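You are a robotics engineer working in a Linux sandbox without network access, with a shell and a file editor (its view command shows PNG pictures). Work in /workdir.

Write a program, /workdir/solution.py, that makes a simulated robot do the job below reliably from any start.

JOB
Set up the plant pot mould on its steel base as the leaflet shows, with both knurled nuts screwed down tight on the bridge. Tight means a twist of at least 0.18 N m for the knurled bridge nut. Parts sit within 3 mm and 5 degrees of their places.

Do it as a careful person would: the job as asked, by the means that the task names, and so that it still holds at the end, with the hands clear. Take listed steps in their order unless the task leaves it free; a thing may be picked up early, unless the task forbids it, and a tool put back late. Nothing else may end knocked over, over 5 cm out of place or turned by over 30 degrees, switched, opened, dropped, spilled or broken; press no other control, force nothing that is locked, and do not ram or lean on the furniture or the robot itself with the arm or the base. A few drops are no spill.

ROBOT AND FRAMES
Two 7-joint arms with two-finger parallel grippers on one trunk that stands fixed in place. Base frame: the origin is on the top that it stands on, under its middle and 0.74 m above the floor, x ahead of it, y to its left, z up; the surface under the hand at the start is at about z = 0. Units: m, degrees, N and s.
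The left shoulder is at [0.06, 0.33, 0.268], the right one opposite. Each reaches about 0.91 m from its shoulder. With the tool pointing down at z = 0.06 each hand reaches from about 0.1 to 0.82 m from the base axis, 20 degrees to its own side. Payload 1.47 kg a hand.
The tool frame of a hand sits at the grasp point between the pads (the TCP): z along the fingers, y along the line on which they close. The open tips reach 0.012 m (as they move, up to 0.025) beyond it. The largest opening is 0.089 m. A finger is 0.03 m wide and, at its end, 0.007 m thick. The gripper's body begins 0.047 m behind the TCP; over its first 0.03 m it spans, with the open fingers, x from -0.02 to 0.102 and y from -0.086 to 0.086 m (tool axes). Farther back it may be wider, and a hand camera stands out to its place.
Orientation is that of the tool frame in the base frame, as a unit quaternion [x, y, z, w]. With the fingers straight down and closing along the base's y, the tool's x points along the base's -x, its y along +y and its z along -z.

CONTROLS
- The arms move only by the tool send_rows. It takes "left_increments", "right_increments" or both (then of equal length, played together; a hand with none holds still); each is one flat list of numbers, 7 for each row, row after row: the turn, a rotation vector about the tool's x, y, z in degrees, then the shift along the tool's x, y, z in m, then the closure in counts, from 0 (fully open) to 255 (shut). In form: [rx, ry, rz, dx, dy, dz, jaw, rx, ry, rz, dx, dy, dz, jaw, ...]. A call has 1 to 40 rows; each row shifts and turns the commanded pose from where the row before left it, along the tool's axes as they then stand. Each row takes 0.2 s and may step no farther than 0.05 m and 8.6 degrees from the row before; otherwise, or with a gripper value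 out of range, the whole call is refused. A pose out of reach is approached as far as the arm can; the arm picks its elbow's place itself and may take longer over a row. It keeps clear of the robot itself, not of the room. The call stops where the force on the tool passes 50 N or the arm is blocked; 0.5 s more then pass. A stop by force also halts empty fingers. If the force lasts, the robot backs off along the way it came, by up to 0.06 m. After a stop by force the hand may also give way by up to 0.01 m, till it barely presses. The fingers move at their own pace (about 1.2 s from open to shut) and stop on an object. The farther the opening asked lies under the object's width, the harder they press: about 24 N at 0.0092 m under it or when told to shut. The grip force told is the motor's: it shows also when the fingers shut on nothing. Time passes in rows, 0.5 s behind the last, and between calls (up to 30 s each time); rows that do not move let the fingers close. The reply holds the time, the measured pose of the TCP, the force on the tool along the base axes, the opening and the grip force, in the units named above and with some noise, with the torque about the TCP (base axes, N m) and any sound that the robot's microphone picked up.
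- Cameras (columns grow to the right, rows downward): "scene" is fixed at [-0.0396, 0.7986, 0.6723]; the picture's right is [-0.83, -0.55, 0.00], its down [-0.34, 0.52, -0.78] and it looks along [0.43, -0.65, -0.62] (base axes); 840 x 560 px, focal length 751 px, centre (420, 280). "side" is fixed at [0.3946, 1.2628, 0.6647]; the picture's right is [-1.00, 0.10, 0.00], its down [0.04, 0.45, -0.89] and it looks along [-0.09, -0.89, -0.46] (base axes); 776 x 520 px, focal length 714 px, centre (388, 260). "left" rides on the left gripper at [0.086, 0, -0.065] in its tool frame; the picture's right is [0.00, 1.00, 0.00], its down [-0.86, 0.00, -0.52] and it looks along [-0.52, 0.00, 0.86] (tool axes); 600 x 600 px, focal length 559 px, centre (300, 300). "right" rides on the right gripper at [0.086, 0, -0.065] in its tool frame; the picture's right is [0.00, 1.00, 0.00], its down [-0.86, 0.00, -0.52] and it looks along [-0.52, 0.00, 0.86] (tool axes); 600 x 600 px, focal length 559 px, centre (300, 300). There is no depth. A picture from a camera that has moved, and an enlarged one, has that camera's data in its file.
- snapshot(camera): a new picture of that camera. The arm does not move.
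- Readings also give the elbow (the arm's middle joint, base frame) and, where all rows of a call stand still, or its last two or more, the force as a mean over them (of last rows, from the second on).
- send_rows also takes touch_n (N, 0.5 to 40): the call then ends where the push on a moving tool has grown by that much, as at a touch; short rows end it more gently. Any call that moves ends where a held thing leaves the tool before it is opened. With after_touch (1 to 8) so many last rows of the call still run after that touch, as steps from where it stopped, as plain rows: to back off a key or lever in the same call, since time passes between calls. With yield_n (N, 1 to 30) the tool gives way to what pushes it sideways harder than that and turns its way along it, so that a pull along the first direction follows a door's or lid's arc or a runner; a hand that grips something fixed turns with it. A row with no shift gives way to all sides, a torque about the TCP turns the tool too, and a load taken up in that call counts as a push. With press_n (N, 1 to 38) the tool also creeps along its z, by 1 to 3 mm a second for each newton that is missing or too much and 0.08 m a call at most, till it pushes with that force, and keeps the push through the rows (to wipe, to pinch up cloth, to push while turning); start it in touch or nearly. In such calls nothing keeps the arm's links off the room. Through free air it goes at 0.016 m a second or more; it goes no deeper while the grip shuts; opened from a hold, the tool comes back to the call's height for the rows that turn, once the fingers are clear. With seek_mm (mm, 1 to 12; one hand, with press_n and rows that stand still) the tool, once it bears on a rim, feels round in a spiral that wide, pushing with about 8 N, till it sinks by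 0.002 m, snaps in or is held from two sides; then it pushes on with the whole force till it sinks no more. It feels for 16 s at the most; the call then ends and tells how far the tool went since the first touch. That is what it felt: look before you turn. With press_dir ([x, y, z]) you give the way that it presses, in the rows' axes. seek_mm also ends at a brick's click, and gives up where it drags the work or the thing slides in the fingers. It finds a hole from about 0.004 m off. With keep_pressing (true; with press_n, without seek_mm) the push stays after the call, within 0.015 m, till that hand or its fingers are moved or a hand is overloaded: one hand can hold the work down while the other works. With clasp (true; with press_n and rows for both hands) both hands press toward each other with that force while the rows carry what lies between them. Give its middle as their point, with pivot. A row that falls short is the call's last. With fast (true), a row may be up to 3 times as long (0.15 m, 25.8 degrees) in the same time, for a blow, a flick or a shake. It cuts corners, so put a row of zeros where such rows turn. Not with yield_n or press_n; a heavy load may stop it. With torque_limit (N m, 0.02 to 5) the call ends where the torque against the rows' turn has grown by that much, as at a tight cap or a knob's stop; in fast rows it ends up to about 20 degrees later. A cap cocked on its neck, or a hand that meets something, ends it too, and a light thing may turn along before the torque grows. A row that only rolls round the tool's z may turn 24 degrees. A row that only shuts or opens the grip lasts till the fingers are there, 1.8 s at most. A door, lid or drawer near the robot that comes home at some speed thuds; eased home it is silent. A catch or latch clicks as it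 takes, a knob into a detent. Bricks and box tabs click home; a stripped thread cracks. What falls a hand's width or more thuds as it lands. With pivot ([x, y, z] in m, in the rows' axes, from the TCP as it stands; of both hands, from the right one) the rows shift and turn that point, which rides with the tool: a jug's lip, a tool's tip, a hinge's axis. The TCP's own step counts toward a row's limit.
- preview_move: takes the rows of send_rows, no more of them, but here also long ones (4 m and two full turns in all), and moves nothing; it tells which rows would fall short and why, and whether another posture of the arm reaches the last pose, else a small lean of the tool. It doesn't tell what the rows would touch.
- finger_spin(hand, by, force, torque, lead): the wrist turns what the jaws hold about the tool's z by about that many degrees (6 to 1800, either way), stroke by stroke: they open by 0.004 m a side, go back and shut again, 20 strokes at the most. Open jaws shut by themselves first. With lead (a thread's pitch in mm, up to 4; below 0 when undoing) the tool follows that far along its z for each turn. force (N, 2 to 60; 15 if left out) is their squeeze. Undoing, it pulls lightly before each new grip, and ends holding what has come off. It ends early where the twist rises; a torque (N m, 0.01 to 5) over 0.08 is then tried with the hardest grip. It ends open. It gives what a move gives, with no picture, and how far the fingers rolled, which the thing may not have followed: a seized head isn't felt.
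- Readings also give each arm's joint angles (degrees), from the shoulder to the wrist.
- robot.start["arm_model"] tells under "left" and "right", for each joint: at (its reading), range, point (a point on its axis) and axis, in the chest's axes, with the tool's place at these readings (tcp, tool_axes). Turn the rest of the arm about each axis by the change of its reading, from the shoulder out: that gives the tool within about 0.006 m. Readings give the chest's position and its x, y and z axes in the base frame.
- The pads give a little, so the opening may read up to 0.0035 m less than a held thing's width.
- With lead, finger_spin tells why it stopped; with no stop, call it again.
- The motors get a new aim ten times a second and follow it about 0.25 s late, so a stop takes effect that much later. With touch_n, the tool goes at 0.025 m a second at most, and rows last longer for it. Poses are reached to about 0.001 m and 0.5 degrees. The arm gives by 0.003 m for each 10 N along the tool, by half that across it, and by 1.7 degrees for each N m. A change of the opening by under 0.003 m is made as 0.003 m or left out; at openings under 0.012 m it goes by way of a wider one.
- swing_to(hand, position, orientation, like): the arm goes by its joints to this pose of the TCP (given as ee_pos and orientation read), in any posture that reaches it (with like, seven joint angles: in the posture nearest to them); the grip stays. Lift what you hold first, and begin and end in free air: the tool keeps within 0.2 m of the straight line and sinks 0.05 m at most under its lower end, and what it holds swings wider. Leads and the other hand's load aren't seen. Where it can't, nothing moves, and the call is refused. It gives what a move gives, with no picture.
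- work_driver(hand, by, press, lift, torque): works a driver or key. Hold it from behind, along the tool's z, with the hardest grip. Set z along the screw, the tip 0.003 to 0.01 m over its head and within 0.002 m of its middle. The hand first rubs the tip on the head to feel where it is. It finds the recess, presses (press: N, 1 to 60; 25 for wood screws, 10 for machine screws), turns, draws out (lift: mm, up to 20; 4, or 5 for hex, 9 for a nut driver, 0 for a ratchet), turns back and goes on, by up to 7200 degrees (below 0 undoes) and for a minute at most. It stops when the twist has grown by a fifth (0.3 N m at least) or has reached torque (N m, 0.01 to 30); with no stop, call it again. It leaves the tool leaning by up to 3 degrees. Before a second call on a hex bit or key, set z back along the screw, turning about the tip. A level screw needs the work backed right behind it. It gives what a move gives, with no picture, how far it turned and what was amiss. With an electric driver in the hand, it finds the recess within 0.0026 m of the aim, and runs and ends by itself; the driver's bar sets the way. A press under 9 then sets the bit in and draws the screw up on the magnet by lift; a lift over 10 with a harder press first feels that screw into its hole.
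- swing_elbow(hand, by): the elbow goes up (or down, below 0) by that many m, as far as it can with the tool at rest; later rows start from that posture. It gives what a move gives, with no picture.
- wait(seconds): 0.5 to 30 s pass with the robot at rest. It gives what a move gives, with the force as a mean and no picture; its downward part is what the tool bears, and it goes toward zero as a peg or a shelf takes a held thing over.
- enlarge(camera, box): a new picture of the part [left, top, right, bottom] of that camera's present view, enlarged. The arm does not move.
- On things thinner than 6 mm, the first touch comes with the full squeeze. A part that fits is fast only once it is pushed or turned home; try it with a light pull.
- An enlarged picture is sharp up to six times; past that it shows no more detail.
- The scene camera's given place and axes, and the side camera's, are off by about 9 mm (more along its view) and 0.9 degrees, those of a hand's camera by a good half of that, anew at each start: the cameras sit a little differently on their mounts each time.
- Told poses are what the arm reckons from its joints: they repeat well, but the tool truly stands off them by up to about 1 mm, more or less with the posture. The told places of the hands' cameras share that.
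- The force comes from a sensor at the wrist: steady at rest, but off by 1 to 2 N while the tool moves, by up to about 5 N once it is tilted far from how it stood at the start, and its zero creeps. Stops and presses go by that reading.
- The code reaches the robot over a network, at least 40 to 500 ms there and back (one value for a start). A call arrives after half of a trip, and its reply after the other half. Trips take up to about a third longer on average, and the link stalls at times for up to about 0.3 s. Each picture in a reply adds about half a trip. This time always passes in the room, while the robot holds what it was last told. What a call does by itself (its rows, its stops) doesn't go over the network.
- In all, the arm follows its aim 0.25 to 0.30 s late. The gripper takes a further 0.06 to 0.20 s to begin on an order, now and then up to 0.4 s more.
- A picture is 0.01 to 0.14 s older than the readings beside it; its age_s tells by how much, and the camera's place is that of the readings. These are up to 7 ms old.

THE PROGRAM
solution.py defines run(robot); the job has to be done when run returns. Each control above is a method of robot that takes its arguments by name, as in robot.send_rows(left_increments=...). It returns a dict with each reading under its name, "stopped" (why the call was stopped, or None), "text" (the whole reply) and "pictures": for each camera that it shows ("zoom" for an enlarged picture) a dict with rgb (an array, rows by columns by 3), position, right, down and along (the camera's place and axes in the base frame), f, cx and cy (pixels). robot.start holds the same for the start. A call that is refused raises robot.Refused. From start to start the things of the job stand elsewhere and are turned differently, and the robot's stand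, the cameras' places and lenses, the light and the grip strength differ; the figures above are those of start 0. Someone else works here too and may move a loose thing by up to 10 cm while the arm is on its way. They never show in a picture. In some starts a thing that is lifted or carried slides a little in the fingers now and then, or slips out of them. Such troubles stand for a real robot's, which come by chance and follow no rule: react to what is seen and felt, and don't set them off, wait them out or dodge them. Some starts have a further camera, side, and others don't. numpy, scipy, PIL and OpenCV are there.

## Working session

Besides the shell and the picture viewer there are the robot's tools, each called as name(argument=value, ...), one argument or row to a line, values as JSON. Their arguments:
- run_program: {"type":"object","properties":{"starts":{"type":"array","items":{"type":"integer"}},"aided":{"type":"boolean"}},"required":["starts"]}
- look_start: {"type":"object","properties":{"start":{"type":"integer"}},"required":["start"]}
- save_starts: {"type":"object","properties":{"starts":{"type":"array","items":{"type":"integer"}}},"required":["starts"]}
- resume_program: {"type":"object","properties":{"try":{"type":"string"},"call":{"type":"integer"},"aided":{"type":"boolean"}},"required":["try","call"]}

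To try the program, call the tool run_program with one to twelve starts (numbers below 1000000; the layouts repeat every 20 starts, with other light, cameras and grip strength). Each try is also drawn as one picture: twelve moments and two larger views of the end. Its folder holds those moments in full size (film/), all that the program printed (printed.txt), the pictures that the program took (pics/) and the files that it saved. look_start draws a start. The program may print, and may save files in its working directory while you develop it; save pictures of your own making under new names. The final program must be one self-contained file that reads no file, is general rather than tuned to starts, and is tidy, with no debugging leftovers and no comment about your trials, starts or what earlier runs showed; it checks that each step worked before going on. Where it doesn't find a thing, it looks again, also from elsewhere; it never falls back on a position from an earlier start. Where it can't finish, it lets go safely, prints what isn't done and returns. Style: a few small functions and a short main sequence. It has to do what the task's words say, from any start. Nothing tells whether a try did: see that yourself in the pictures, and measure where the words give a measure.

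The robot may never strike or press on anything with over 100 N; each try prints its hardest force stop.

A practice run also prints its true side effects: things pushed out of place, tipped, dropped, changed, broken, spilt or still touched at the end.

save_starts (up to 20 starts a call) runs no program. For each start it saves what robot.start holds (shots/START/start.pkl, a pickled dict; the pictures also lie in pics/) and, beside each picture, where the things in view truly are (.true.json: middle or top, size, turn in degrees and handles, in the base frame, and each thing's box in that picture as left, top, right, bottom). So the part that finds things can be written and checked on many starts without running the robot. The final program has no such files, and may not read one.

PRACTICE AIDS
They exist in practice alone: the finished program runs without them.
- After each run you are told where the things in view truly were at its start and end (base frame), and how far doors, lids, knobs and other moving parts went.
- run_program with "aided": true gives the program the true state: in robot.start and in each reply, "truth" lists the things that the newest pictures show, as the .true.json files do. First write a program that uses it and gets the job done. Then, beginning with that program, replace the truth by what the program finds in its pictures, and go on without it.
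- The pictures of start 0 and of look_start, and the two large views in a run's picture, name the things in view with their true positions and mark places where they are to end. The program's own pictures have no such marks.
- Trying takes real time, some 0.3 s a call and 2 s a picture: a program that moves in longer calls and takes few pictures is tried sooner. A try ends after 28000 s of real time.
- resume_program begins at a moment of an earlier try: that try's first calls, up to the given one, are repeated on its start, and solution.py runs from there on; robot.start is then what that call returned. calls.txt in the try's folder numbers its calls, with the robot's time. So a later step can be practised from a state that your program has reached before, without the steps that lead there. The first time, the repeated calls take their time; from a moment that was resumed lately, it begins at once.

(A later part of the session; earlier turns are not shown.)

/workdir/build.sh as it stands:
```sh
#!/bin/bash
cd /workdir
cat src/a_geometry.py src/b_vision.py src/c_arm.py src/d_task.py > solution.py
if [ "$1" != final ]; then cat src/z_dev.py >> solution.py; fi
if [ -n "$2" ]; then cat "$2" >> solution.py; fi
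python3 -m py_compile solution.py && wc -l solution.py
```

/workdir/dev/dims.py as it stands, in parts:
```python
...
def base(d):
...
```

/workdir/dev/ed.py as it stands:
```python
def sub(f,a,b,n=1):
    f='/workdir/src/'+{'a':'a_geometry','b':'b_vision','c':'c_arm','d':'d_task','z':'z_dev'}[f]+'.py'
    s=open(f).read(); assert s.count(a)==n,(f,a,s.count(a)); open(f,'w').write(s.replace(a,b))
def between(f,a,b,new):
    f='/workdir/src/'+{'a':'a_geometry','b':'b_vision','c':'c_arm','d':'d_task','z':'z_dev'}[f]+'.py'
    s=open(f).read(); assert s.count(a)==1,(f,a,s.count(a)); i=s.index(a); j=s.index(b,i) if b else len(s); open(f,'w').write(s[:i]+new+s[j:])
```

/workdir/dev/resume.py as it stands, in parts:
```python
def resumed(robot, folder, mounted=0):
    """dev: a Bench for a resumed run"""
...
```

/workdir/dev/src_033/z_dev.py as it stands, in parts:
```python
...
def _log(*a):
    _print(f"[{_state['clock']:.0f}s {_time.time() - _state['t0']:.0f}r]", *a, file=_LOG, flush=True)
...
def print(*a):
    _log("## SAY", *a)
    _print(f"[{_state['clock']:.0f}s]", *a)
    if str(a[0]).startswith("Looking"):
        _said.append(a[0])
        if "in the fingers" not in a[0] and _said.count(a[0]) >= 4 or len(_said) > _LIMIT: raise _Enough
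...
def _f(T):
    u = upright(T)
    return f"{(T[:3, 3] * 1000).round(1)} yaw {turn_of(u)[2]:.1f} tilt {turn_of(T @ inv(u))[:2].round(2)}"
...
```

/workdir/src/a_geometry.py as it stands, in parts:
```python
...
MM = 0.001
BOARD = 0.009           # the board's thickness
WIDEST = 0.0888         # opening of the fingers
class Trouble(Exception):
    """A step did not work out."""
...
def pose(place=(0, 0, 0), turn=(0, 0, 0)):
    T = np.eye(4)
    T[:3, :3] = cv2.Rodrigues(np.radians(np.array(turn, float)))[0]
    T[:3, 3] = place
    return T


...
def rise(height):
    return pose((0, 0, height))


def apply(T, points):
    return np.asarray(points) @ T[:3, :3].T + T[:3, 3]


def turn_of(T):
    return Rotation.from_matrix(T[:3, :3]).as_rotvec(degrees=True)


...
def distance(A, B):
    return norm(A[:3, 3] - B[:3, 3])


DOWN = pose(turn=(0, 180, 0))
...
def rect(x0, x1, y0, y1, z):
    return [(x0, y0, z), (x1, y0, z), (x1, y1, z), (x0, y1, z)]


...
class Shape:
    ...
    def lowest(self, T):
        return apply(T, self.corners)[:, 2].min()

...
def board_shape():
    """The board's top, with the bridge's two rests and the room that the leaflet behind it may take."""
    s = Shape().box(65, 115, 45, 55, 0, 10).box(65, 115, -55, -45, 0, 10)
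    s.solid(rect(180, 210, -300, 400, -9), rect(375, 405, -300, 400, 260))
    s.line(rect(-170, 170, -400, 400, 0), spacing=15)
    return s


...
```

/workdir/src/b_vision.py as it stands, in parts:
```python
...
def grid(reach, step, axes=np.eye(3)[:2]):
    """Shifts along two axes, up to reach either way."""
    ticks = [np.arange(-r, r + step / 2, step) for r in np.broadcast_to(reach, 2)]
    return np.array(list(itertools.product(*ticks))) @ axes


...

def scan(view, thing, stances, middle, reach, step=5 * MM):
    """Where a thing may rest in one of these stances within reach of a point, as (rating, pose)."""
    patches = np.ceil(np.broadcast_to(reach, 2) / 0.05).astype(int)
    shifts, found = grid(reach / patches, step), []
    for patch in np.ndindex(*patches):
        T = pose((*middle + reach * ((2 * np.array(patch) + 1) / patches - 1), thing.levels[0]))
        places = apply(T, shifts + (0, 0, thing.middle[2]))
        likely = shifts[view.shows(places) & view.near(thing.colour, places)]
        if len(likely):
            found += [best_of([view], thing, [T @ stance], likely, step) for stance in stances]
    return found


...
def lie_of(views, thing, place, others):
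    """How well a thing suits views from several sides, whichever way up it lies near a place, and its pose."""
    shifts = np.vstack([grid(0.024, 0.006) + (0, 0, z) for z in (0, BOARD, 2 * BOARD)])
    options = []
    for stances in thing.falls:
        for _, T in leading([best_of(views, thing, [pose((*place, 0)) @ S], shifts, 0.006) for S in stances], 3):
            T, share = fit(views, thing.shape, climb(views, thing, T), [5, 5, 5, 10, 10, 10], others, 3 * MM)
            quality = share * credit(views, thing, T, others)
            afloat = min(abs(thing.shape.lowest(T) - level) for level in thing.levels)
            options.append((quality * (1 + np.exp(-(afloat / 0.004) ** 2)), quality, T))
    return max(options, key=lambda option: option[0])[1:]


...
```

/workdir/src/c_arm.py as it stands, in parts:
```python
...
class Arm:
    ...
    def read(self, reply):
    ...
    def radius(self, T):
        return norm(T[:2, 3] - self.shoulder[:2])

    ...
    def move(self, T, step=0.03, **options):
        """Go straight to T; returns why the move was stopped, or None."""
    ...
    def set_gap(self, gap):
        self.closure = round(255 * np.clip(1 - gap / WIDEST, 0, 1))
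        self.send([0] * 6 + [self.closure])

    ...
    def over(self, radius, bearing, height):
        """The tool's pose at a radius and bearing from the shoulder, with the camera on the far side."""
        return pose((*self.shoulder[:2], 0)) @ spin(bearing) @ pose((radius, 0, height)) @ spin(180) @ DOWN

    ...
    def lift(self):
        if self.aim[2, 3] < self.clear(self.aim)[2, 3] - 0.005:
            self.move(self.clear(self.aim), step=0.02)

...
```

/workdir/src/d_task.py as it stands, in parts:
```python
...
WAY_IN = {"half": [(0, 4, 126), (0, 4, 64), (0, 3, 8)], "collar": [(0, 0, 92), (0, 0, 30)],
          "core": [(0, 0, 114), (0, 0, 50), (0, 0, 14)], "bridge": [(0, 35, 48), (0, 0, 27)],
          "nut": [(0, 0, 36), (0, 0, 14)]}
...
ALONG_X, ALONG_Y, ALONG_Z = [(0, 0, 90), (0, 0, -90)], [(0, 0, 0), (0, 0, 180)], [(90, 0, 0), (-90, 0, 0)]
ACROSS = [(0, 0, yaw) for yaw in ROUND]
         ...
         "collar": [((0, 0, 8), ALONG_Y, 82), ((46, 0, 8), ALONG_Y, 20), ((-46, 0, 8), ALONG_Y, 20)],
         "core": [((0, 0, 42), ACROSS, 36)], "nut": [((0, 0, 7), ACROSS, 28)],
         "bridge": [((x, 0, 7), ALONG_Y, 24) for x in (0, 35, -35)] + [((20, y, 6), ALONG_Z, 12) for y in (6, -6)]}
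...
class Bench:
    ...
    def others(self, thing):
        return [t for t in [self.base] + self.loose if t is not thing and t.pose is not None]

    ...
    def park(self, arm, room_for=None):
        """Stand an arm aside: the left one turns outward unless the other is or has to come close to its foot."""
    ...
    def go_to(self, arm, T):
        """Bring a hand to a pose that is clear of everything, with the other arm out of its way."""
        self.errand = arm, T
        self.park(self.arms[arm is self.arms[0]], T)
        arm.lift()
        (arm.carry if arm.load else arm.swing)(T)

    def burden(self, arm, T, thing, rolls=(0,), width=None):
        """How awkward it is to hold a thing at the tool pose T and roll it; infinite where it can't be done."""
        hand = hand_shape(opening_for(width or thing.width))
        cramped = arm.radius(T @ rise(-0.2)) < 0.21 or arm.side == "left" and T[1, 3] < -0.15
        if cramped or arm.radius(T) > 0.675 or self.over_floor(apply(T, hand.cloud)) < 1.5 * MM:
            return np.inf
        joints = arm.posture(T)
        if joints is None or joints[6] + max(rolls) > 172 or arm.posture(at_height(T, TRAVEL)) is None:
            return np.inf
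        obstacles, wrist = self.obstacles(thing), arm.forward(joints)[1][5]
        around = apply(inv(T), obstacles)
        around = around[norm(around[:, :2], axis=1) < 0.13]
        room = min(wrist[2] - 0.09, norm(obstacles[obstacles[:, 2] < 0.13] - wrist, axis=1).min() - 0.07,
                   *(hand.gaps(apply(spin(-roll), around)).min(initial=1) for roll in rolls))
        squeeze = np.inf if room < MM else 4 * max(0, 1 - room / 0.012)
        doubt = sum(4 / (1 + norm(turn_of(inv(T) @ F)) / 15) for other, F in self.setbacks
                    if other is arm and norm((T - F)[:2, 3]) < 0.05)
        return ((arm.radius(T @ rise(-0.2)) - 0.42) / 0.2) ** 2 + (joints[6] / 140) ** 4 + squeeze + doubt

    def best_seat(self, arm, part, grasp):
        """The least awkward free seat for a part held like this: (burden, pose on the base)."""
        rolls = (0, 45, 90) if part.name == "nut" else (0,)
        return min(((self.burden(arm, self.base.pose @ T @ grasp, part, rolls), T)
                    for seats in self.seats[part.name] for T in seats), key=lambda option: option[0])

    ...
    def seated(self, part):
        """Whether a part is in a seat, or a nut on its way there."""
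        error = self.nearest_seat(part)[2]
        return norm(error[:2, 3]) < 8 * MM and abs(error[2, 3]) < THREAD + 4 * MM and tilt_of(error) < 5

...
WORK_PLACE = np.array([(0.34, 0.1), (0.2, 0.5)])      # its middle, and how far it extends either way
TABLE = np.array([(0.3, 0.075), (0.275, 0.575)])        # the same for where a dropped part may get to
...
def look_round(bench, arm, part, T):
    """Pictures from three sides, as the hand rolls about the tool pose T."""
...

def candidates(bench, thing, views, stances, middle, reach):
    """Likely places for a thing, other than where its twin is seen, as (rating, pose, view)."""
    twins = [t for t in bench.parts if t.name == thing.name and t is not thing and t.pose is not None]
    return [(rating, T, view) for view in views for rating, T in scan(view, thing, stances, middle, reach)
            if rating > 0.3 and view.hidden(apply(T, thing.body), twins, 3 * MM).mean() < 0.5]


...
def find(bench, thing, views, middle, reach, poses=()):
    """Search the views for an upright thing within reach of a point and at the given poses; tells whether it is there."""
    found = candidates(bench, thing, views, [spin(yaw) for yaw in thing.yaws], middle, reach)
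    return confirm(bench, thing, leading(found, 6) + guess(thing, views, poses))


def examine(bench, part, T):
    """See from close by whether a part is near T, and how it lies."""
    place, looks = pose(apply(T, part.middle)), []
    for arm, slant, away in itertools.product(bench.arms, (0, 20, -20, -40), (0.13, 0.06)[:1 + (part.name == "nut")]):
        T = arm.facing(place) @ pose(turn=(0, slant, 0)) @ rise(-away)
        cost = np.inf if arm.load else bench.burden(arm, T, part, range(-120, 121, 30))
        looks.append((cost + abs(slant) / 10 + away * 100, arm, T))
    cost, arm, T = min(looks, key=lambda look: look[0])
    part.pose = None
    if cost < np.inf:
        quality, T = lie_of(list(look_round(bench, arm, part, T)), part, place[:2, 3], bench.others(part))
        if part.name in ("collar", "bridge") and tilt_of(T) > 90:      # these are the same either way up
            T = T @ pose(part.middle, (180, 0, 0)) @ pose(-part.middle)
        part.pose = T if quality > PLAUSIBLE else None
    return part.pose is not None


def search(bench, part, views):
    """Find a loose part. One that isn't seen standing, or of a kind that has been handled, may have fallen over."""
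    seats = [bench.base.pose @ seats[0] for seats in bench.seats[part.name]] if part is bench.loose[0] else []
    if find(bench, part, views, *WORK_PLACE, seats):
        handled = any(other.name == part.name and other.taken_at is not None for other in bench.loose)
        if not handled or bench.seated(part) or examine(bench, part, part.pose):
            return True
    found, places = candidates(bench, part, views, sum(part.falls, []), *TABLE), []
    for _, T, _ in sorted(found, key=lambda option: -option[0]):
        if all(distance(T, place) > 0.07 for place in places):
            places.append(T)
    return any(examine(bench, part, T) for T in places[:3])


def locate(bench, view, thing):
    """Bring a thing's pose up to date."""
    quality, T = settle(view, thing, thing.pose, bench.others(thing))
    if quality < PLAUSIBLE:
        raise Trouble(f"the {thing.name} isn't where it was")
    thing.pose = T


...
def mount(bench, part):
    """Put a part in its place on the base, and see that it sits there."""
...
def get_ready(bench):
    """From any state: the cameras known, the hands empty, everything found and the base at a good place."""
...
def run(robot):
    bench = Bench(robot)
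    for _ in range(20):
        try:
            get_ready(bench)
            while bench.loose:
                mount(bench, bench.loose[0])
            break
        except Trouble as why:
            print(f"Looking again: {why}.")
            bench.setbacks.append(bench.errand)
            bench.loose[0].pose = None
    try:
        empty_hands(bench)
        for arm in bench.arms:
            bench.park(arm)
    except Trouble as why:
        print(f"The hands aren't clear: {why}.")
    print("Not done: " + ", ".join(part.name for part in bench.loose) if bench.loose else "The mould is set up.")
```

```bash
cd /workdir; grep -v "  fit v\|settle" runs/039_start24/log.txt | awk -F'[[s]' '($2>=120 && $2<=200)' | cut -c1-360; ls runs/ | grep "start4$\|start24$"
```

```text
[120s 83r]   right at [470.6  58.6 330.1] yaw -179.9 tilt [0.11 0.11] F [-0.1  0.4 -0.4] gap 88.7 J [42, 18, 2, 77, 0, 85, 44] 
[120s 84r] view 18 right tool [470.6  58.6 330.1] yaw -179.9 tilt [0.11 0.11] gap 88.7
[120s 100r] #  find base [187.6 140.    8.9] yaw 99.1 tilt [-0.21  0.27]
[120s 103r] #  find half [264.2 300.7   9.8] yaw -70.0 tilt [-0.2  -0.24]
[120s 106r] #  find half [295.2 -78.3   9.1] yaw 74.9 tilt [-0.07  0.04]
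[120s 107r] #  find collar [459.5 410.6   9.1] yaw 160.5 tilt [-0.26  0.13]
[120s 108r] #  find core [ 430.4 -190.     8.9] yaw 0.0 tilt [-0.1  0.1]
[120s 114r] #  find bridge [428.5 116.5  19.1] yaw 89.6 tilt [-0.03 -0.07]
[120s 114r] #  find nut [ 471.2 -100.4    9. ] yaw 0.0 tilt [-0.06 -0.  ]
[120s 115r] #  find nut [ 313.6 -242.     9. ] yaw -0.0 tilt [-0.01  0.01]
[152s 128r]   left at [509.  330.7 330.3] yaw -179.8 tilt [ 0.23 -0.11] F [0.1 0.  0.1] gap 88.7 J [0, -6, 0, 107, 0, 79, 0] 
[154s 129r]   right at [187.4 138.9 270.5] yaw -125.6 tilt [-0.31  0.1 ] F [-0.1  1.  -0.3] gap 88.7 J [72, 2, 2, 108, 0, 71, 20] 
[156s 131r]   right at [187.5 140.5 269.8] yaw -125.7 tilt [-0.31  0.36] F [ 0.   0.4 -0.4] gap 23.6 J [72, 2, 2, 107, 0, 71, 20] 
[158s 131r]   right at [187.6 140.5 269.9] yaw -125.7 tilt [-0.31  0.36] F [ 0.   0.5 -0.5] gap 23.6 J [72, 2, 2, 107, 0, 71, 20] 
[158s 132r] view 19 right tool [187.6 140.5 269.9] yaw -125.7 tilt [-0.31  0.36] gap 23.6
[164s 135r]   right at [187.8 138.6 150. ] yaw -125.7 tilt [-0.46 -0.11] F [-0.1  0.5 -0.3] gap 23.6 J [71, 8, 4, 120, -1, 52, 21] 
[164s 136r]   right at [187.9 138.7 150.4] yaw -125.7 tilt [-0.31 -0.16] F [ 0.   0.3 -0.1] gap 23.6 J [71, 8, 4, 120, -1, 52, 21] 
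[164s 137r] view 20 right tool [187.9 138.7 150.4] yaw -125.7 tilt [-0.31 -0.16] gap 23.6
[170s 140r]   right at [187.8 138.3  45. ] yaw -125.1 tilt [-0.46 -0.11] F [ 0.2  0.7 -0.5] gap 23.6 J [75, 20, 0, 125, 0, 36, 20] 
[171s 142r]   right at [187.7 138.4  44.8] yaw -125.1 tilt [-0.46 -0.11] F [-0.4  0.9 -0.2] gap 9.9 J [75, 20, 0, 125, 0, 36, 20] 
[173s 143r]   right at [184.5 125.9  48.3] yaw -124.7 tilt [ 0.42 -0.3 ] F [-1.8 -5.7  2.7] gap 9.9 J [75, 17, 0, 128, 0, 34, 20] ["stopped in row 6 (right hand): the force on the tool changed by as much as was asked; the commanded pose now lies on the row's line, as far along as the tool got"]
[174s 145r]   right at [184.5 125.9  48.3] yaw -124.7 tilt [ 0.42 -0.3 ] F [-0.1  0.8 -0.6] gap 23.6 J [75, 17, 0, 128, 0, 34, 20] 
[176s 146r]   right at [185.2 128.3  88.3] yaw -124.6 tilt [ 0.67 -0.29] F [ 0.   0.4 -0.7] gap 23.6 J [74, 12, 1, 127, 0, 40, 20] 
[179s 148r]   right at [185.3 127.2 269.7] yaw -124.7 tilt [ 0.67 -0.29] F [ 0.1  0.8 -1. ] gap 23.6 J [72, -1, 2, 111, 0, 69, 19] 
[181s 149r]   right at [ 430.2 -330.6  330.3] yaw -179.8 tilt [0.23 0.23] F [ 0.2  0.5 -0.7] gap 23.6 J [0, -21, 0, 121, 0, 80, 0] 
[183s 150r]   left at [471.  418.8 330.2] yaw -179.8 tilt [0.23 0.  ] F [0.1 0.1 0. ] gap 88.7 J [-11, -12, -1, 112, 0, 79, -12] 
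[184s 151r]   left at [470.8 418.6 330.2] yaw -179.8 tilt [0.23 0.  ] F [-0.1  0.1  0.2] gap 88.7 J [-11, -12, -1, 112, 0, 79, -12] 
[184s 151r] view 21 left tool [470.8 418.6 330.2] yaw -179.8 tilt [0.23 0.  ] gap 88.7
[186s 153r]   left at [470.5 181.  329.9] yaw -179.8 tilt [0.23 0.  ] F [0.1 0.1 0.1] gap 88.7 J [19, -8, 1, 109, 0, 79, 20] 
[188s 153r]   left at [470.6 180.8 330. ] yaw -179.8 tilt [0.23 0.  ] F [0.1 0.3 0.2] gap 88.7 J [19, -8, 1, 109, 0, 79, 20] 
[188s 154r] view 22 left tool [470.6 180.8 330. ] yaw -179.8 tilt [0.23 0.  ] gap 88.7
[190s 156r]   left at [364.  541.8 330. ] yaw -145.2 tilt [ 0.03 -0.11] F [0.1 0.  0.1] gap 88.7 J [-34, -21, -1, 121, 0, 80, 0] 
[192s 157r]   right at [ 470.1 -149.6  330.2] yaw -179.7 tilt [0.23 0.23] F [ 0.   0.2 -0.8] gap 23.6 J [21, -6, 2, 107, 0, 79, 23] 
[193s 157r]   right at [ 469.8 -149.7  330.1] yaw -179.8 tilt [0.23 0.12] F [ 0.1  0.2 -0.7] gap 88.7 J [21, -6, 2, 107, 0, 79, 23] 
[194s 159r]   right at [ 469.8 -149.8  330.1] yaw -179.8 tilt [0.23 0.12] F [ 0.1  0.3 -0.8] gap 88.7 J [21, -6, 2, 107, 0, 79, 23] 
[194s 160r] view 23 right tool [ 469.8 -149.8  330.1] yaw -179.8 tilt [0.23 0.12] gap 88.7
[196s 161r]   right at [469.3  60.5 329.3] yaw -179.8 tilt [-0.11  0.11] F [-0.2  0.5 -1. ] gap 88.7 J [43, 18, 1, 77, 0, 85, 44] 
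[197s 162r]   right at [470.1  59.8 330. ] yaw -179.9 tilt [0.11 0.  ] F [-0.1  0.4 -1. ] gap 88.7 J [42, 18, 1, 77, 0, 85, 44] 
[197s 162r] view 24 right tool [470.1  59.8 330. ] yaw -179.9 tilt [0.11 0.  ] gap 88.7
[197s 174r] #  find base [189.8 135.    9.2] yaw 99.0 tilt [-0.14  0.1 ]
007_start4
015_start4
016_start4
018_start4
039_start24
```

```bash
cd /workdir; for d in runs/0[12]*_start{4,5,6,8,9,11,14,18} runs/03*_start{9,14,18,38,24}; do [ -f $d/log.txt ] || continue; echo "== $d"; grep -v "  fit v\|settle" $d/log.txt | grep -A1 "gap 9\.[5-9] \|gap 10\.[0-3] " | head -2 | cut -c1-230; done 2>/dev/null
```

```text
== runs/015_start4
== runs/016_start4
[156s 245r]   right at [188.8 137.8  46.1] yaw -125.7 tilt [-0.1  0.2] F [ 1.1 -1.1 -0.4] gap 9.9 J [75, 20, -1, 125, 1, 36, 20] 
[159s 254r]   right at [220.1 121.6  47.2] yaw -124.6 tilt [0.56 0.42] F [-10.3   5.7   0.1] gap 9.9 J [71, 18, -1, 127, 2, 35, 14] 
== runs/018_start4
== runs/015_start9
[176s 283r]   right at [181.1 165.8  44.3] yaw -131.0 tilt [-0.2   0.16] F [0.  0.1 0. ] gap 10.1 J7 28 
[180s 293r]   right at [227.8 127.5  45.1] yaw -130.5 tilt [-0.14  0.57] F [-7.3  1.6  2.3] gap 10.1 J7 20 
== runs/016_start9
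[171s 250r]   right at [180.3 165.   45.1] yaw -131.2 tilt [0.21 0.09] F [ 0.8 -1.6  0. ] gap 10.1 J [76, 23, 0, 120, 0, 37, 28] 
[175s 261r]   right at [223.7 120.9  46.4] yaw -130.7 tilt [0.67 0.18] F [-4.1  6.2 -0.2] gap 10.1 J [70, 18, 0, 127, 1, 34, 20] 
== runs/023_start14
[153s 208r]   right at [199.8 164.5  43.9] yaw -64.0 tilt [0.06 0.1 ] F [-1.4 -1.   0.3] gap 10.1 J [71, 24, 3, 118, -2, 38, -40] 
[155s 211r]   right at [198.9 133.9  44.9] yaw -63.9 tilt [ 0.92 -0.04] F [-0.5 10.5 -0.7] gap 10.1 J [70, 19, 4, 126, -2, 34, -42] 
== runs/024_start14
== runs/025_start14
== runs/026_start14
== runs/015_start18
== runs/016_start18
[164s 250r]   right at [180.5 242.5  45.2] yaw 46.2 tilt [-0.11 -0.04] F [-0.6  0.2  0.3] gap 10.0 J [75, 35, 4, 100, -3, 46, -146] 
[169s 268r]   right at [236.2 147.9  47.6] yaw 47.5 tilt [1.36 0.6 ] F [-14.2  17.   -1.1] gap 10.0 J [66, 22, 4, 120, -1, 36, -158] 
== runs/017_start18
== runs/019_start18
[164s 73r]   right at [180.5 242.6  45.2] yaw 46.2 tilt [-0.11 -0.04] F [-0.6  0.2  0.3] gap 10.0 J [75, 35, 4, 100, -3, 46, -146] 
== runs/020_start18
[165s 2r]   right at [180.5 242.6  45.2] yaw 46.2 tilt [-0.11 -0.04] F [-0.6  0.5  0.3] gap 10.0 J [75, 35, 4, 100, -3, 46, -146] 
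[166s 3r]   right at [180.5 242.6  45.2] yaw 46.2 tilt [-0.11 -0.04] F [-0.3  2.4 -3.2] gap 10.0 J [75, 35, 4, 100, -3, 46, -146] 
== runs/021_start18
[165s 2r]   right at [180.5 242.6  45.2] yaw 46.2 tilt [-0.11 -0.04] F [-0.6  0.5  0.3] gap 10.0 J [75, 35, 4, 100, -3, 46, -146] 
[166s 5r]   right at [182.5 236.5  45.3] yaw 46.7 tilt [0.57 0.12] F [-3.8 11.3  0.3] gap 10.0 J [74, 34, 4, 102, -3, 44, -147] 
== runs/022_start18
[165s 2r]   right at [180.5 242.6  45.2] yaw 46.2 tilt [-0.11 -0.04] F [-0.6  0.5  0.3] gap 10.0 J [75, 35, 4, 100, -3, 46, -146] 
[166s 5r]   right at [179.9 234.5  45.3] yaw 46.3 tilt [ 0.6  -0.24] F [-0.3 10.9  0.3] gap 10.0 J [74, 33, 4, 103, -3, 43, -146] 
== runs/030_start9
[224s 305r]   right at [180.9 165.3  44.6] yaw -131.0 tilt [0.16 0.2 ] F [-0.8  0.2 -0.1] gap 10.1 J [74, 23, 2, 119, -1, 37, 28] 
[227s 311r]   right at [180.3 122.3  45.9] yaw -130.9 tilt [0.87 0.02] F [-0.5 11.6  0. ] gap 10.1 J [72, 17, 2, 130, -1, 33, 27] 
== runs/032_start9
[197s 242r]   right at [180.3 164.5  44.1] yaw -131.0 tilt [-0.05  0.1 ] F [-0.8  0.6  0.2] gap 10.1 J [73, 23, 4, 119, -2, 37, 29] 
[200s 254r]   right at [181.1  98.   46.1] yaw -130.8 tilt [0.57 0.13] F [-0.9 10.6 -0.2] gap 10.1 J [70, 13, 4, 134, -1, 32, 26] 
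== runs/033_start9
[205s 280r]   right at [180.1 165.3  45.4] yaw -130.7 tilt [ 0.27 -1.14] F [ 1.  -1.3  0.5] gap 10.1 J [74, 23, 2, 120, -3, 37, 30] 
[209s 291r]   right at [178.8 100.8  47.1] yaw -130.5 tilt [ 1.45 -1.22] F [-1.  13.1 -0.1] gap 10.1 J [72, 13, 3, 135, -3, 30, 27] 
== runs/037_start9
== runs/030_start14
[183s 286r]   right at [199.7 164.6  44.8] yaw -63.8 tilt [-0.41 -0.01] F [0.9 0.  0.4] gap 10.1 J [71, 24, 4, 118, -2, 38, -40] 
[185s 289r]   right at [198.5 133.4  45.5] yaw -63.6 tilt [ 0.51 -0.05] F [-0.8 11.2  0. ] gap 10.1 J [69, 19, 4, 126, -2, 34, -42] 
== runs/033_start14
[171s 248r]   right at [199.  164.9  44.5] yaw -63.9 tilt [ 0.07 -1.4 ] F [0.8 0.6 0.1] gap 10.1 J [73, 24, 2, 119, -4, 37, -39] 
[175s 254r]   right at [197.9 106.1  45.4] yaw -63.6 tilt [ 0.96 -1.27] F [-1.3 12.1 -0.2] gap 10.1 J [70, 15, 3, 133, -3, 31, -41] 
== runs/036_start14
== runs/030_start18
[195s 297r]   right at [179.5 241.7  44.7] yaw 46.7 tilt [-0.09  0.21] F [-0.7  0.1  0.1] gap 10.0 J [76, 35, 3, 100, -2, 45, -147] 
[200s 304r]   right at [180.5 162.7  45.5] yaw 47.0 tilt [ 1.02 -0.05] F [-1.2 12.3  0.3] gap 10.0 J [72, 22, 4, 121, -2, 36, -149] 
== runs/032_start18
[186s 241r]   right at [179.7 241.6  45.1] yaw 46.7 tilt [-0.2   0.17] F [-0.8  0.9  0.1] gap 10.0 J [75, 35, 4, 100, -3, 46, -146] 
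[193s 257r]   right at [181.6  91.1  46.4] yaw 46.7 tilt [ 0.66 -0.09] F [-1.4 11.8  0.4] gap 10.0 J [70, 12, 4, 136, -2, 31, -152] 
== runs/030_start38
[192s 295r]   right at [180.3 242.5  44.6] yaw 46.5 tilt [0.11 0.05] F [-1.5  1.6 -0.3] gap 10.0 J [75, 35, 4, 100, -3, 45, -146] 
[196s 302r]   right at [180.5 152.2  46.2] yaw 46.7 tilt [ 0.92 -0.1 ] F [-1.4 11.2  0.1] gap 10.0 J [72, 21, 4, 123, -2, 35, -149] 
== runs/031_start38
[192s 128r]   right at [180.4 242.5  44.8] yaw 46.5 tilt [0.11 0.05] F [-1.5  1.6 -0.3] gap 10.0 J [75, 35, 4, 100, -3, 45, -146] 
[196s 137r]   right at [180.8 157.7  46.1] yaw 46.7 tilt [ 0.92 -0.1 ] F [-1.9 12.8  0.1] gap 10.0 J [72, 22, 4, 122, -2, 36, -149] 
== runs/039_start24
[171s 142r]   right at [187.7 138.4  44.8] yaw -125.1 tilt [-0.46 -0.11] F [-0.4  0.9 -0.2] gap 9.9 J [75, 20, 0, 125, 0, 36, 20] 
[173s 143r]   right at [184.5 125.9  48.3] yaw -124.7 tilt [ 0.42 -0.3 ] F [-1.8 -5.7  2.7] gap 9.9 J [75, 17, 0, 128, 0, 34, 20] ["stopped in row 6 (right hand): the force on the tool changed by as much as was asked; the commande
```

```bash
cd /workdir; cat > dev/slips.py <<'E'
import glob,re
for f in sorted(glob.glob('/workdir/runs/*/log.txt')):
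    L=open(f).read().splitlines()
    take=None; drop=False
    for i,l in enumerate(L):
        if '## take' in l: take=i; drop=False
        if '## DROP' in l: drop=True
        if 'the held thing left the tool' in l and take is not None and not drop:
            t=lambda s: float(re.match(r'\[(\d+)s',s).group(1))
            first=next(x for x in L[take:] if ' at [' in x)
            p=lambda s: re.search(r'at \[([^\]]*)\]',s).group(1)
            n=sum(' at [' in x for x in L[take:i])
            print(f.split('/')[3], L[take].split('## take')[1][:22], 'dt',t(l)-t(first),'calls',n, '|',p(first),'->',p(l), re.search(r'stopped in row \d+',l).group(0), 'thud' in l)
E
python3 dev/slips.py
```

```text
015_start9  half left dt 2.0 calls 1 | 280.6 306.3  65.9 -> 280.6 306.1 154.2 stopped in row 5 FalseTraceback (most recent call last):
  File "/workdir/dev/slips.py", line 13, in <module>
    print(f.split('/')[3], L[take].split('## take')[1][:22], 'dt',t(l)-t(first),'calls',n, '|',p(first),'->',p(l), re.search(r'stopped in row \d+',l).group(0), 'thud' in l)
                                                                                                                   ^^^^^^^^^^^^^^^^^^^^^^^^^^^^^^^^^^^^^^^^
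AttributeError: 'NoneType' object has no attribute 'group'
```

```bash
cd /workdir; sed -i "s/re.search(r'stopped in row \\\\d+',l).group(0)/re.findall(r'stopped in row \\\\d+',l)/" dev/slips.py; python3 dev/slips.py; grep -h "heard: thud" runs/*/log.txt | wc -l; grep -h "isn't in the fingers" runs/*/log.txt | grep -v dev: | wc -l
```

```text
015_start9  half left dt 2.0 calls 1 | 280.6 306.3  65.9 -> 280.6 306.1 154.2 ['stopped in row 5'] False
015_start9  bridge left dt 42.0 calls 17 | 429.3 116.   44.3 -> 366.5 539.3 330.8 [] True
016_start9  half right dt 5.0 calls 2 | 277.  -73.6  65.5 -> 276.9 -73.8 152.9 ['stopped in row 5'] False
023_start14  half right dt 4.0 calls 2 | 277.3 -73.5  65.2 -> 277.6 -73.3 201.9 ['stopped in row 7'] True
023_start14  bridge left dt 1.0 calls 1 | 428.  116.7  44.5 -> 428.4 116.2 116.4 ['stopped in row 5'] False
023_start14  nut right dt 2.0 calls 1 | 485.9  57.   36.  -> 485.2  57.  172.8 ['stopped in row 7'] True
023_start14  nut left dt 29.0 calls 14 | 514.8  92.7  36.4 -> 445.5  29.2  98.8 ['stopped in row 4'] False
023_start17  half left dt 2.0 calls 1 | 280.9 307.   65.8 -> 280.7 306.3 176.8 ['stopped in row 6'] False
023_start17  half left dt 2.0 calls 1 | 276.3 -73.3  66.2 -> 276.8 -72.8 163.  ['stopped in row 6'] False
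025_start14  nut left dt 1.0 calls 1 | 460.5  28.6  35.5 -> 459.3  28.4 108.  ['stopped in row 4'] False
028_start12  nut left 0.028 dt 14.0 calls 5 | 377.1 -69.1  39.5 -> 368.3 -44.8 174.9 ['stopped in row 6'] True
030_start14  core right 0.016 dt 5.0 calls 2 |  367.8 -239.6   81.  ->  366.7 -240.1  196.  ['stopped in row 7'] False
030_start18  core right 0.016 dt 2.0 calls 1 |  328.9 -185.7   81.9 ->  328.6 -185.4  187.8 ['stopped in row 6'] False
030_start18  nut left 0.028 dt 2.0 calls 1 | 338.7  25.6  36.2 -> 339.1  26.  128.6 ['stopped in row 5'] False
030_start18  nut left 0.028 dt 2.0 calls 1 | 338.1  16.5  36.1 -> 337.9  16.9 127.8 ['stopped in row 5'] False
030_start18  nut left 0.028 dt 1.0 calls 1 | 338.1  17.1  35.7 -> 337.4  17.2 122.9 ['stopped in row 5'] False
030_start9  core right 0.016 dt 8.0 calls 4 |  374.8 -245.6   81.6 -> 342.  -70.3 217.1 ['stopped in row 4'] True
030_start9  bridge right 0.024 dt 4.0 calls 2 | 428.5 115.8  45.1 -> 383.  130.4 171.7 ['stopped in row 3'] True
032_start9  nut right 0.028 dt 2.0 calls 1 | 112.   78.9 135.2 -> 111.8  79.7 172.2 ['stopped in row 2'] False
032_start9  nut left 0.028 dt 1.0 calls 1 | 109.5  74.9 135.5 -> 109.6  74.5 172.5 ['stopped in row 2'] False
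033_start14  nut right 0.028 dt 5.0 calls 2 | 485.7  56.9  36.  -> 485.6  57.5 114.4 ['stopped in row 5'] False
033_start9  nut right 0.028 dt 4.0 calls 2 |  466.3 -185.    35.7 ->  432.7 -102.   172.1 ['stopped in row 5'] True
033_start9  nut right 0.028 dt 6.0 calls 3 |  478.  -136.5   35.1 ->  435.8 -134.5  177.7 ['stopped in row 3'] True
034_start22  bridge right 0.024 dt 1.0 calls 1 | 424.5 165.1  46.  -> 424.8 165.4 125.2 ['stopped in row 4'] False
034_start22  nut left 0.028 dt 2.0 calls 1 | 479.   41.9  36.  -> 479.7  42.4 159.4 ['stopped in row 5'] False
034_start22  nut right 0.028 dt 7.0 calls 3 | 483.3  38.8  35.3 -> 406.7  75.8 170.5 ['stopped in row 5'] True
034_start22  nut right 0.028 dt 1.0 calls 1 |  493.  -142.    35.7 ->  493.4 -142.3  116.1 ['stopped in row 4'] False
036_start14  core right 0.03600000 dt 15.0 calls 7 |  186.2 -319.1   30.7 ->  299.3 -179.4  181.2 ['stopped in row 7'] True
036_start14  core right 0.03600000 dt 2.0 calls 1 |  299.3 -219.6   40.1 ->  299.1 -219.8  140.3 ['stopped in row 6'] False
037_start9  bridge left 0.024 dt 2.0 calls 1 | 380.2 130.4  36.2 -> 380.1 130.9 122.7 ['stopped in row 5'] False
037_start9  bridge left 0.024 dt 2.0 calls 1 | 380.3 201.4  36.5 -> 380.1 200.7 162.3 ['stopped in row 7'] False
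039_start24  half left 0.058 dt 2.0 calls 1 | 280.2 306.6  66.2 -> 280.4 306.7 162.1 ['stopped in row 4'] False
039_start24  half left 0.058 dt 10.0 calls 6 | 271.6 310.8  65.9 -> 166.6 124.4 202.  ['stopped in row 5'] True
039_start24  half right 0.03600000 dt 12.0 calls 5 | 134.4 217.5  68.9 -> 161.8 270.9 209.6 ['stopped in row 6'] False
24
62
```

```bash
cd /workdir; cp -r src dev/src_039; cd dev; python3 - <<'E'
from ed import *
sub('d','''        self.errand = arm, T
        self.park(self.arms[arm is self.arms[0]], T)
        arm.lift()
        (arm.carry if arm.load else arm.swing)(T)
''','''        self.errand, other = (arm, T), self.arms[arm is self.arms[0]]
        self.park(other, T)
        arm.lift()
        if other.radius(arm.aim) < 0.2:         # leave the other arm's foot before turning
            away = (arm.aim[:3, 3] - other.shoulder) * (1, 1, 0)
            arm.move(pose(away * (0.27 / norm(away) - 1)) @ arm.aim, step=0.02)
        (arm.carry if arm.load else arm.swing)(T)
''')
sub('d','''        doubt = sum(4 / (1 + norm(turn_of(inv(T) @ F)) / 15) for other, F in self.setbacks
                    if other is arm and norm((T - F)[:2, 3]) < 0.05)
        return ((arm.radius(T @ rise(-0.2)) - 0.42) / 0.2) ** 2 + (joints[6] / 140) ** 4 + squeeze + doubt
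''','''        failures = sum(1 / (1 + (norm(turn_of(inv(T) @ F)) / 20) ** 2) for other, F in self.setbacks
                       if other is arm and norm((T - F)[:2, 3]) < 0.05)
        return ((arm.radius(T @ rise(-0.2)) - 0.42) / 0.2) ** 2 + (joints[6] / 140) ** 4 + squeeze + 5 ** failures - 1
''')
sub('a','rect(180, 210, -300, 400, -9), rect(375, 405, -300, 400, 260)','rect(186, 216, -300, 400, -9), rect(381, 411, -300, 400, 260)')
sub('d','''"nut": [((0, 0, 7), ACROSS, 28)],''','''"nut": [((0, 0, 7), ACROSS, 28), ((0, 0, 7), ALONG_Z, 14)],''')
sub('b','''def scan(view, thing, stances, middle, reach, step=5 * MM):
    """Where a thing may rest in one of these stances within reach of a point, as (rating, pose)."""''','''def scan(view, thing, stances, middle, reach, height, step=5 * MM):
    """Where a thing may rest in one of these stances within reach of a point, raised by height, as (rating, pose)."""''')
sub('b','patches - 1), thing.levels[0]))','patches - 1), thing.levels[0] + height))')
sub('b','''    shifts = np.vstack([grid(0.024, 0.006) + (0, 0, z) for z in (0, BOARD, 2 * BOARD)])
''','''    shifts = np.vstack([grid(0.024, 0.006) + (0, 0, z) for z in (-BOARD, 0, BOARD)])
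''')
sub('b','[pose((*place, 0)) @ S]','[pose(place) @ S]')
sub('d','''def candidates(bench, thing, views, stances, middle, reach):''','''def candidates(bench, thing, views, stances, middle, reach, height=0.0):''')
sub('d','scan(view, thing, stances, middle, reach)','scan(view, thing, stances, middle, reach, height)')
sub('d','''    place, looks = pose(apply(T, part.middle)), []
''','''    place, ground, looks = pose(apply(T, part.middle)), max(BOARD, part.shape.lowest(T)), []
''')
sub('d','''lie_of(list(look_round(bench, arm, part, T)), part, place[:2, 3], bench.others(part))''','''lie_of(list(look_round(bench, arm, part, T)), part, (*place[:2, 3], ground), bench.others(part))''')
between('d','def search(bench','def locate','''def likely_places(bench, part, views, middle, reach, heights):
    """The three places where a part most likely lies, any way up."""
    found = [option for z in heights for option in candidates(bench, part, views, sum(part.falls, []), middle, reach, z)]
    places = []
    for _, T, _ in sorted(found, key=lambda option: -option[0]):
        if all(distance(T, place) > 0.07 for place in places):
            places.append(T)
    return places[:3]


def search(bench, part, views):
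    """Find a loose part. One that isn't seen standing, or of a kind that has been handled, may have fallen over."""
    seats = [bench.base.pose @ seats[0] for seats in bench.seats[part.name]] if part is bench.loose[0] else []
    if find(bench, part, views, *WORK_PLACE, seats):
        handled = any(other.name == part.name and other.taken_at is not None for other in bench.loose)
        if not handled or bench.seated(part) or examine(bench, part, part.pose):
            return True
    on_table, on_mould = (*TABLE, [0]), (bench.base.pose[:2, 3], 0.1, np.arange(0.014, 0.11, 0.015))
    return any(examine(bench, part, T) for area in (on_table, on_mould) for T in likely_places(bench, part, views, *area))


''')
sub('d','for _ in range(20):\n        try:','for _ in range(30):\n        try:')
E
cd ..; ./build.sh dev; cat runs/039_start23/calls.txt | awk '$0 ~ /129[0-9]\.|128[0-9]\./' | head; head -3 runs/039_start24/calls.txt;  cat runs/039_start24/calls.txt | awk '$0 ~ / 39[0-3]\./' | head
```

```text
1392 solution.py
555 1285.6 s send_rows
556 1286.8 s wait
557 1287.0 s snapshot
558 1288.9 s send_rows
559 1290.6 s send_rows
560 1292.2 s send_rows
561 1293.5 s send_rows
562 1295.7 s send_rows
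563 1297.2 s swing_to
564 1298.8 s swing_to
1 3.8 s swing_to
2 7.1 s swing_to
3 8.1 s wait
186 390.0 s send_rows
187 391.0 s send_rows
188 393.3 s swing_to
```

```bash
cd /workdir/dev; python3 - <<'E'
from ed import *
sub('d','''    place, ground, looks = pose(apply(T, part.middle)), max(BOARD, part.shape.lowest(T)), []
''','''    place, looks = pose(apply(T, part.middle)), []
    ground = BOARD + max(0, part.shape.lowest(T) - part.levels[0])
''')
E
cat > cases.py <<'E'


_CASES = {184: ("034_start21", 0, 2), 444: ("030_start14", 3, 4), 1108: ("030_start9", 4, 5), 1293: ("039_start23", 5, 6), 390: ("039_start24", 0, 1)}
def _run(robot):
    folder, mounted, until = _CASES[min(_CASES, key=lambda t: abs(t - robot.start["clock"]))]
    bench = resumed(robot, folder, mounted)
    for _ in range(6):
        try:
            get_ready(bench)
            while len(bench.loose) > 7 - until:
                mount(bench, bench.loose[0])
            break
        except Trouble as why:
            print(f"Looking again: {why}.")
            bench.setbacks.append(bench.errand); bench.loose[0].pose = None
    print("left:", [p.name for p in bench.loose])
E
cat > drop2.py <<'E'


# dev: drop parts on purpose over the mould
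_rng = np.random.default_rng(int(_time.time() * 1e6) % 2 ** 31)
_DROPS = {"half": 1, "collar": 1, "core": 1, "bridge": 1, "nut": 1}
_ins = insert
def insert(bench, arm, nudge):
    part = arm.load
    burden, seat = bench.best_seat(arm, part, arm.grasp)
    if burden < np.inf:
        part.drops = getattr(part, "drops", 0) + 1
        if part.drops <= _DROPS[part.name]:
            a, r = _rng.uniform(0, 6.28), _rng.uniform(0, 0.03)
            bench.go_to(arm, pose((r * np.cos(a), r * np.sin(a), 0)) @ bench.base.pose @ seat @ pose(np.array(WAY_IN[part.name][0]) * MM) @ arm.grasp)
            _log("## DROP", part.name, _f(arm.pose @ DOWN), r)
            arm.load, part.pose = None, None
            arm.set_gap(min(WIDEST, arm.gap + 0.02))
            arm.aim = arm.pose
            raise Trouble(f"dev: the {part.name} isn't in the fingers")
    return _ins(bench, arm, nudge)
_LIMIT = 16
E
cd ..; cat dev/resume.py dev/cases.py > dev/exp.py; ./build.sh dev dev/exp.py
```

```text
1441 solution.py
```

resume_program(
  try="039_start24",
  call=186,
)

```text
start 24: the program ran to its end; ended at 554 s after 69 calls; force stops 0; side effects: none; picture: runs/040_start24/film.png
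truly, at the start (base frame, m): steel mould base middle [0.189, 0.138, 0.063], turned -81.0 degrees; silicone mould half middle [0.279, 0.306, 0.037], turned -70.0 degrees; silicone mould half middle [0.279, -0.074, 0.037], turned 75.0 degrees; clamping collar middle [0.46, 0.41, 0.017], turned 161.0 degrees; pot core middle [0.431, -0.19, 0.05], turned 102.0 degrees; core bridge middle [0.429, 0.116, 0.025], turned -90.0 degrees; knurled bridge nut middle [0.472, -0.101, 0.016], turned 38.0 degrees; knurled bridge nut middle [0.314, -0.242, 0.016], turned -136.0 degrees; pot mould work board middle [0.339, 0.116, 0.01], turned -90.0 degrees; pot mould leaflet middle [0.624, 0.116, 0.133], turned -90.0 degrees
truly, at the end (base frame, m): steel mould base middle [0.192, 0.128, 0.063], turned -80.0 degrees; silicone mould half middle [0.114, 0.195, 0.036], turned -161.0 degrees; silicone mould half middle [0.174, 0.125, 0.047], turned 100.0 degrees; clamping collar middle [0.46, 0.41, 0.017], turned 161.0 degrees; pot core middle [0.431, -0.19, 0.05], turned 102.0 degrees; core bridge middle [0.429, 0.116, 0.025], turned -90.0 degrees; knurled bridge nut middle [0.472, -0.101, 0.016], turned 38.0 degrees; knurled bridge nut middle [0.314, -0.242, 0.016], turned -136.0 degrees; pot mould work board middle [0.339, 0.116, 0.01], turned -90.0 degrees; pot mould leaflet middle [0.624, 0.116, 0.133], turned -90.0 degrees
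[554s] left: ['half', 'collar', 'core', 'bridge', 'nut', 'nut']
```

```bash
cd /workdir; sed -i 's/390: ("039_start24", 0, 1)/390: ("039_start24", 0, 2)/' dev/cases.py; cat dev/resume.py dev/cases.py > dev/exp.py; ./build.sh dev dev/exp.py; grep "## " runs/040_start24/log.txt
```

```text
1441 solution.py
[450s 327r] ## lie v5 half q 0.13 middle [282.2 -74.7  28.5] up [-0.99 -0.05 -0.09] tilt 95 lowest -5.1
[483s 373r] ## lie v8 half q 0.82 middle [113.9 200.5  34.6] up [-0.78 -0.63  0.  ] tilt 90 lowest -0.0
[526s 415r] ## take half right 0.058
[550s 445r] ## in half True (0, 0) [-0.2 -0.5 -0.9 -0.3 -0.   0.2]
[554s 449r] ## SAY left: ['half', 'collar', 'core', 'bridge', 'nut', 'nut']
```

resume_program(
  try="039_start24",
  call=186,
)

```text
start 24: the program ran to its end; ended at 889 s after 197 calls; force stops 0; side effects: none; picture: runs/041_start24/film.png
truly, at the start (base frame, m): steel mould base middle [0.189, 0.138, 0.063], turned -81.0 degrees; silicone mould half middle [0.279, 0.306, 0.037], turned -70.0 degrees; silicone mould half middle [0.279, -0.074, 0.037], turned 75.0 degrees; clamping collar middle [0.46, 0.41, 0.017], turned 161.0 degrees; pot core middle [0.431, -0.19, 0.05], turned 102.0 degrees; core bridge middle [0.429, 0.116, 0.025], turned -90.0 degrees; knurled bridge nut middle [0.472, -0.101, 0.016], turned 38.0 degrees; knurled bridge nut middle [0.314, -0.242, 0.016], turned -136.0 degrees; pot mould work board middle [0.339, 0.116, 0.01], turned -90.0 degrees; pot mould leaflet middle [0.624, 0.116, 0.133], turned -90.0 degrees
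truly, at the end (base frame, m): steel mould base middle [0.192, 0.128, 0.063], turned -80.0 degrees; silicone mould half middle [0.174, 0.125, 0.047], turned 99.0 degrees; silicone mould half middle [0.21, 0.132, 0.047], turned -80.0 degrees; clamping collar middle [0.46, 0.41, 0.017], turned 161.0 degrees; pot core middle [0.431, -0.19, 0.05], turned 102.0 degrees; core bridge middle [0.429, 0.116, 0.025], turned -90.0 degrees; knurled bridge nut middle [0.472, -0.101, 0.016], turned 38.0 degrees; knurled bridge nut middle [0.314, -0.242, 0.016], turned -136.0 degrees; pot mould work board middle [0.339, 0.116, 0.01], turned -90.0 degrees; pot mould leaflet middle [0.624, 0.116, 0.133], turned -90.0 degrees
[541s] Looking again: the half isn't in the fingers.
[889s] left: ['collar', 'core', 'bridge', 'nut', 'nut']
```

```bash
cd /workdir; grep "## \|leant\|would meet" runs/041_start24/log.txt | cut -c1-300;  grep -v "  fit v\|settle\|#  find" runs/041_start24/log.txt | awk -F'[[s]' '($2>=520 && $2<=545)' | cut -c1-260
```

```text
[454s 93r] ## lie v5 half q 0.17 middle [282.  -74.1  29.1] up [-0.99 -0.04 -0.11] tilt 96 lowest -4.5
[488s 127r] ## lie v8 half q 0.80 middle [113.9 200.5  34.5] up [-0.78 -0.63  0.  ] tilt 90 lowest -0.1
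[532s 159r] ## take half right 0.058
[541s 169r] ## SAY Looking again: the half isn't in the fingers.
[595s 231r] ## lie v17 half q 0.88 middle [279.5 -67.6  32.7] up [-0. -0.  1.] tilt 0 lowest 9.9
[641s 282r] ## lie v20 half q 0.00 middle [279.8 -67.5  32.7] up [-0. -0.  1.] tilt 0 lowest 9.9
[674s 315r] ## lie v23 half q 0.80 middle [113.9 200.3  34.5] up [-0.78 -0.63  0.  ] tilt 90 lowest -0.1
[709s 336r] ## take half right 0.058
[737s 368r] ## in half True (0, 0) [ 0.   0.4  2.1  0.1 -0.3  0.3]
[773s 402r] ## take half right 0.036000000000000004
[776s 413r] ## spot half [349. 193.  27.] tilt 35
[828s 476r] ## lie v32 half q 0.91 middle [329.8 189.5  32. ] up [-0.  0.  1.] tilt 0 lowest 9.2
[862s 496r] ## take half right 0.058
[885s 527r] ## in half True (0, 0) [-0.3 -0.4  0.2 -0.1  0.  -0.2]
[889s 531r] ## SAY left: ['collar', 'core', 'bridge', 'nut', 'nut']
[520s 151r]   right at [276.1 -73.2 269.8] yaw 165.1 tilt [ 0.11 -0.01] F [ 0.7  0.8 -1.2] gap 72.8 J [13, -33, 30, 136, 16, 74, 49] 
[521s 151r]   right at [276.1 -73.2 269.8] yaw 165.1 tilt [ 0.11 -0.01] F [ 0.5  0.8 -1.3] gap 72.8 J [13, -33, 30, 136, 16, 74, 49] 
[521s 152r] view 11 right tool [276.1 -73.2 269.8] yaw 165.1 tilt [ 0.11 -0.01] gap 72.8
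[529s 156r]   right at [276.6 -74.7 100.5] yaw 165.1 tilt [-0.31  0.27] F [ 0.6  0.8 -0.7] gap 72.8 J [11, -17, 40, 154, 16, 41, 52] 
[530s 157r]   right at [276.7 -74.6 100.9] yaw 165.1 tilt [-0.2   0.26] F [ 0.6  0.9 -0.7] gap 72.8 J [11, -17, 40, 154, 16, 41, 52] 
[530s 158r] view 12 right tool [276.7 -74.6 100.9] yaw 165.1 tilt [-0.2   0.26] gap 72.8
[532s 159r]   right at [277.  -73.1  66. ] yaw 164.6 tilt [-0.14 -0.21] F [ 0.8  0.5 -1.1] gap 72.8 J [9, -10, 43, 156, 12, 32, 57] 
[532s 159r] ## take half right 0.058
[534s 161r]   right at [277.  -73.2  66.1] yaw 164.6 tilt [-0.05 -0.34] F [ 0.8  0.6 -0.9] gap 58.3 J [9, -10, 43, 156, 12, 32, 57] 
[536s 165r]   left at [509.6 331.2 330.2] yaw -179.9 tilt [-0.11 -0.  ] F [0.1 0.  0.3] gap 71.9 J [-1, -6, 1, 107, 0, 79, 0] 
[538s 166r]   right at [276.9 -73.  173.1] yaw 164.6 tilt [ 0.07 -0.36] F [ 0.3  0.9 -0.7] gap 33.5 J [14, -27, 35, 148, 18, 56, 50] ['stopped in row 6 (right hand): the held thing left the tool; the commanded pose is now the measured one']
[539s 167r]   right at [276.9 -73.1 173.3] yaw 164.5 tilt [-0.03 -0.23] F [ 0.7  0.8 -0.9] gap 47.7 J [14, -27, 35, 148, 18, 56, 50] 
[541s 169r]   right at [276.9 -73.2 213.8] yaw 164.5 tilt [-0.03 -0.23] F [ 0.4  0.7 -0.9] gap 47.7 J [14, -30, 32, 143, 17, 64, 50] 
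[541s 169r] ## SAY Looking again: the half isn't in the fingers.
[542s 169r]   right at [276.5 -73.2 270.6] yaw 164.5 tilt [-0.03 -0.23] F [ 0.6  0.7 -1. ] gap 47.7 J [14, -33, 30, 136, 16, 74, 50] 
[545s 171r]   right at [ 429.4 -329.1  329.9] yaw 179.8 tilt [-0.11 -0.11] F [ 0.8  0.7 -0.8] gap 47.7 J [1, -21, -1, 121, 0, 80, 1] 
```

resume_program(
  try="039_start23",
  call=561,
)

```text
start 23: the program ran to its end; ended at 1638 s after 94 calls; force stops 0; side effects: pm half0 was dropped, not set down; pm bridge was dropped, not set down; picture: runs/042_start23/film.png
truly, at the start (base frame, m): steel mould base middle [0.255, 0.102, 0.063], turned 25.0 degrees; silicone mould half middle [0.279, 0.306, 0.037], turned -70.0 degrees; silicone mould half middle [0.279, -0.074, 0.037], turned 75.0 degrees; clamping collar middle [0.409, 0.427, 0.017], turned -153.0 degrees; pot core middle [0.39, -0.226, 0.05], turned 16.0 degrees; core bridge middle [0.429, 0.116, 0.025], turned -90.0 degrees; knurled bridge nut middle [0.457, -0.08, 0.016], turned 149.0 degrees; knurled bridge nut middle [0.319, -0.146, 0.016], turned 58.0 degrees; pot mould work board middle [0.339, 0.116, 0.01], turned -90.0 degrees; pot mould leaflet middle [0.624, 0.116, 0.133], turned -90.0 degrees
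truly, at the end (base frame, m): steel mould base middle [0.255, 0.102, 0.063], turned 25.0 degrees; silicone mould half middle [0.247, 0.118, 0.047], turned 25.0 degrees; silicone mould half middle [0.262, 0.086, 0.047], turned -155.0 degrees; clamping collar middle [0.254, 0.102, 0.061], turned 25.0 degrees; pot core middle [0.255, 0.102, 0.072], turned 176.0 degrees; core bridge middle [0.255, 0.102, 0.103], turned 25.0 degrees; knurled bridge nut middle [0.522, -0.005, 0.014], turned -3.0 degrees; knurled bridge nut middle [0.187, 0.07, 0.116], turned 117.0 degrees; pot mould work board middle [0.339, 0.116, 0.01], turned -90.0 degrees; pot mould leaflet middle [0.628, 0.114, 0.133], turned -89.0 degrees
[1638s] left: ['nut']
```

```bash
cd /workdir; sed -i 's/1293: ("039_start23", 5, 6)/1293: ("039_start23", 5, 7)/' dev/cases.py; cat dev/resume.py dev/cases.py > dev/exp.py; ./build.sh dev dev/exp.py; grep "## " runs/042_start23/log.txt
```

```text
1441 solution.py
[1368s 847r] ## lie v5 nut q 0.18 middle [440.5  65.7  13.5] up [ 0.46 -0.84  0.3 ] tilt 73 lowest -1.3
[1400s 871r] ## lie v8 nut q 0.22 middle [418.2 165.9  13.6] up [-0.96  0.   -0.27] tilt 106 lowest -1.2
[1431s 898r] ## lie v11 nut q 0.51 middle [521.3   0.3  14.4] up [-0.28  0.92 -0.29] tilt 107 lowest -0.3
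[1465s 919r] ## take nut right 0.028
[1488s 947r] ## in nut True (0, 0) [ 0.3  0.1  6.2 -0.1  0.3 -0. ]
[1638s 1099r] ## SAY left: ['nut']
```

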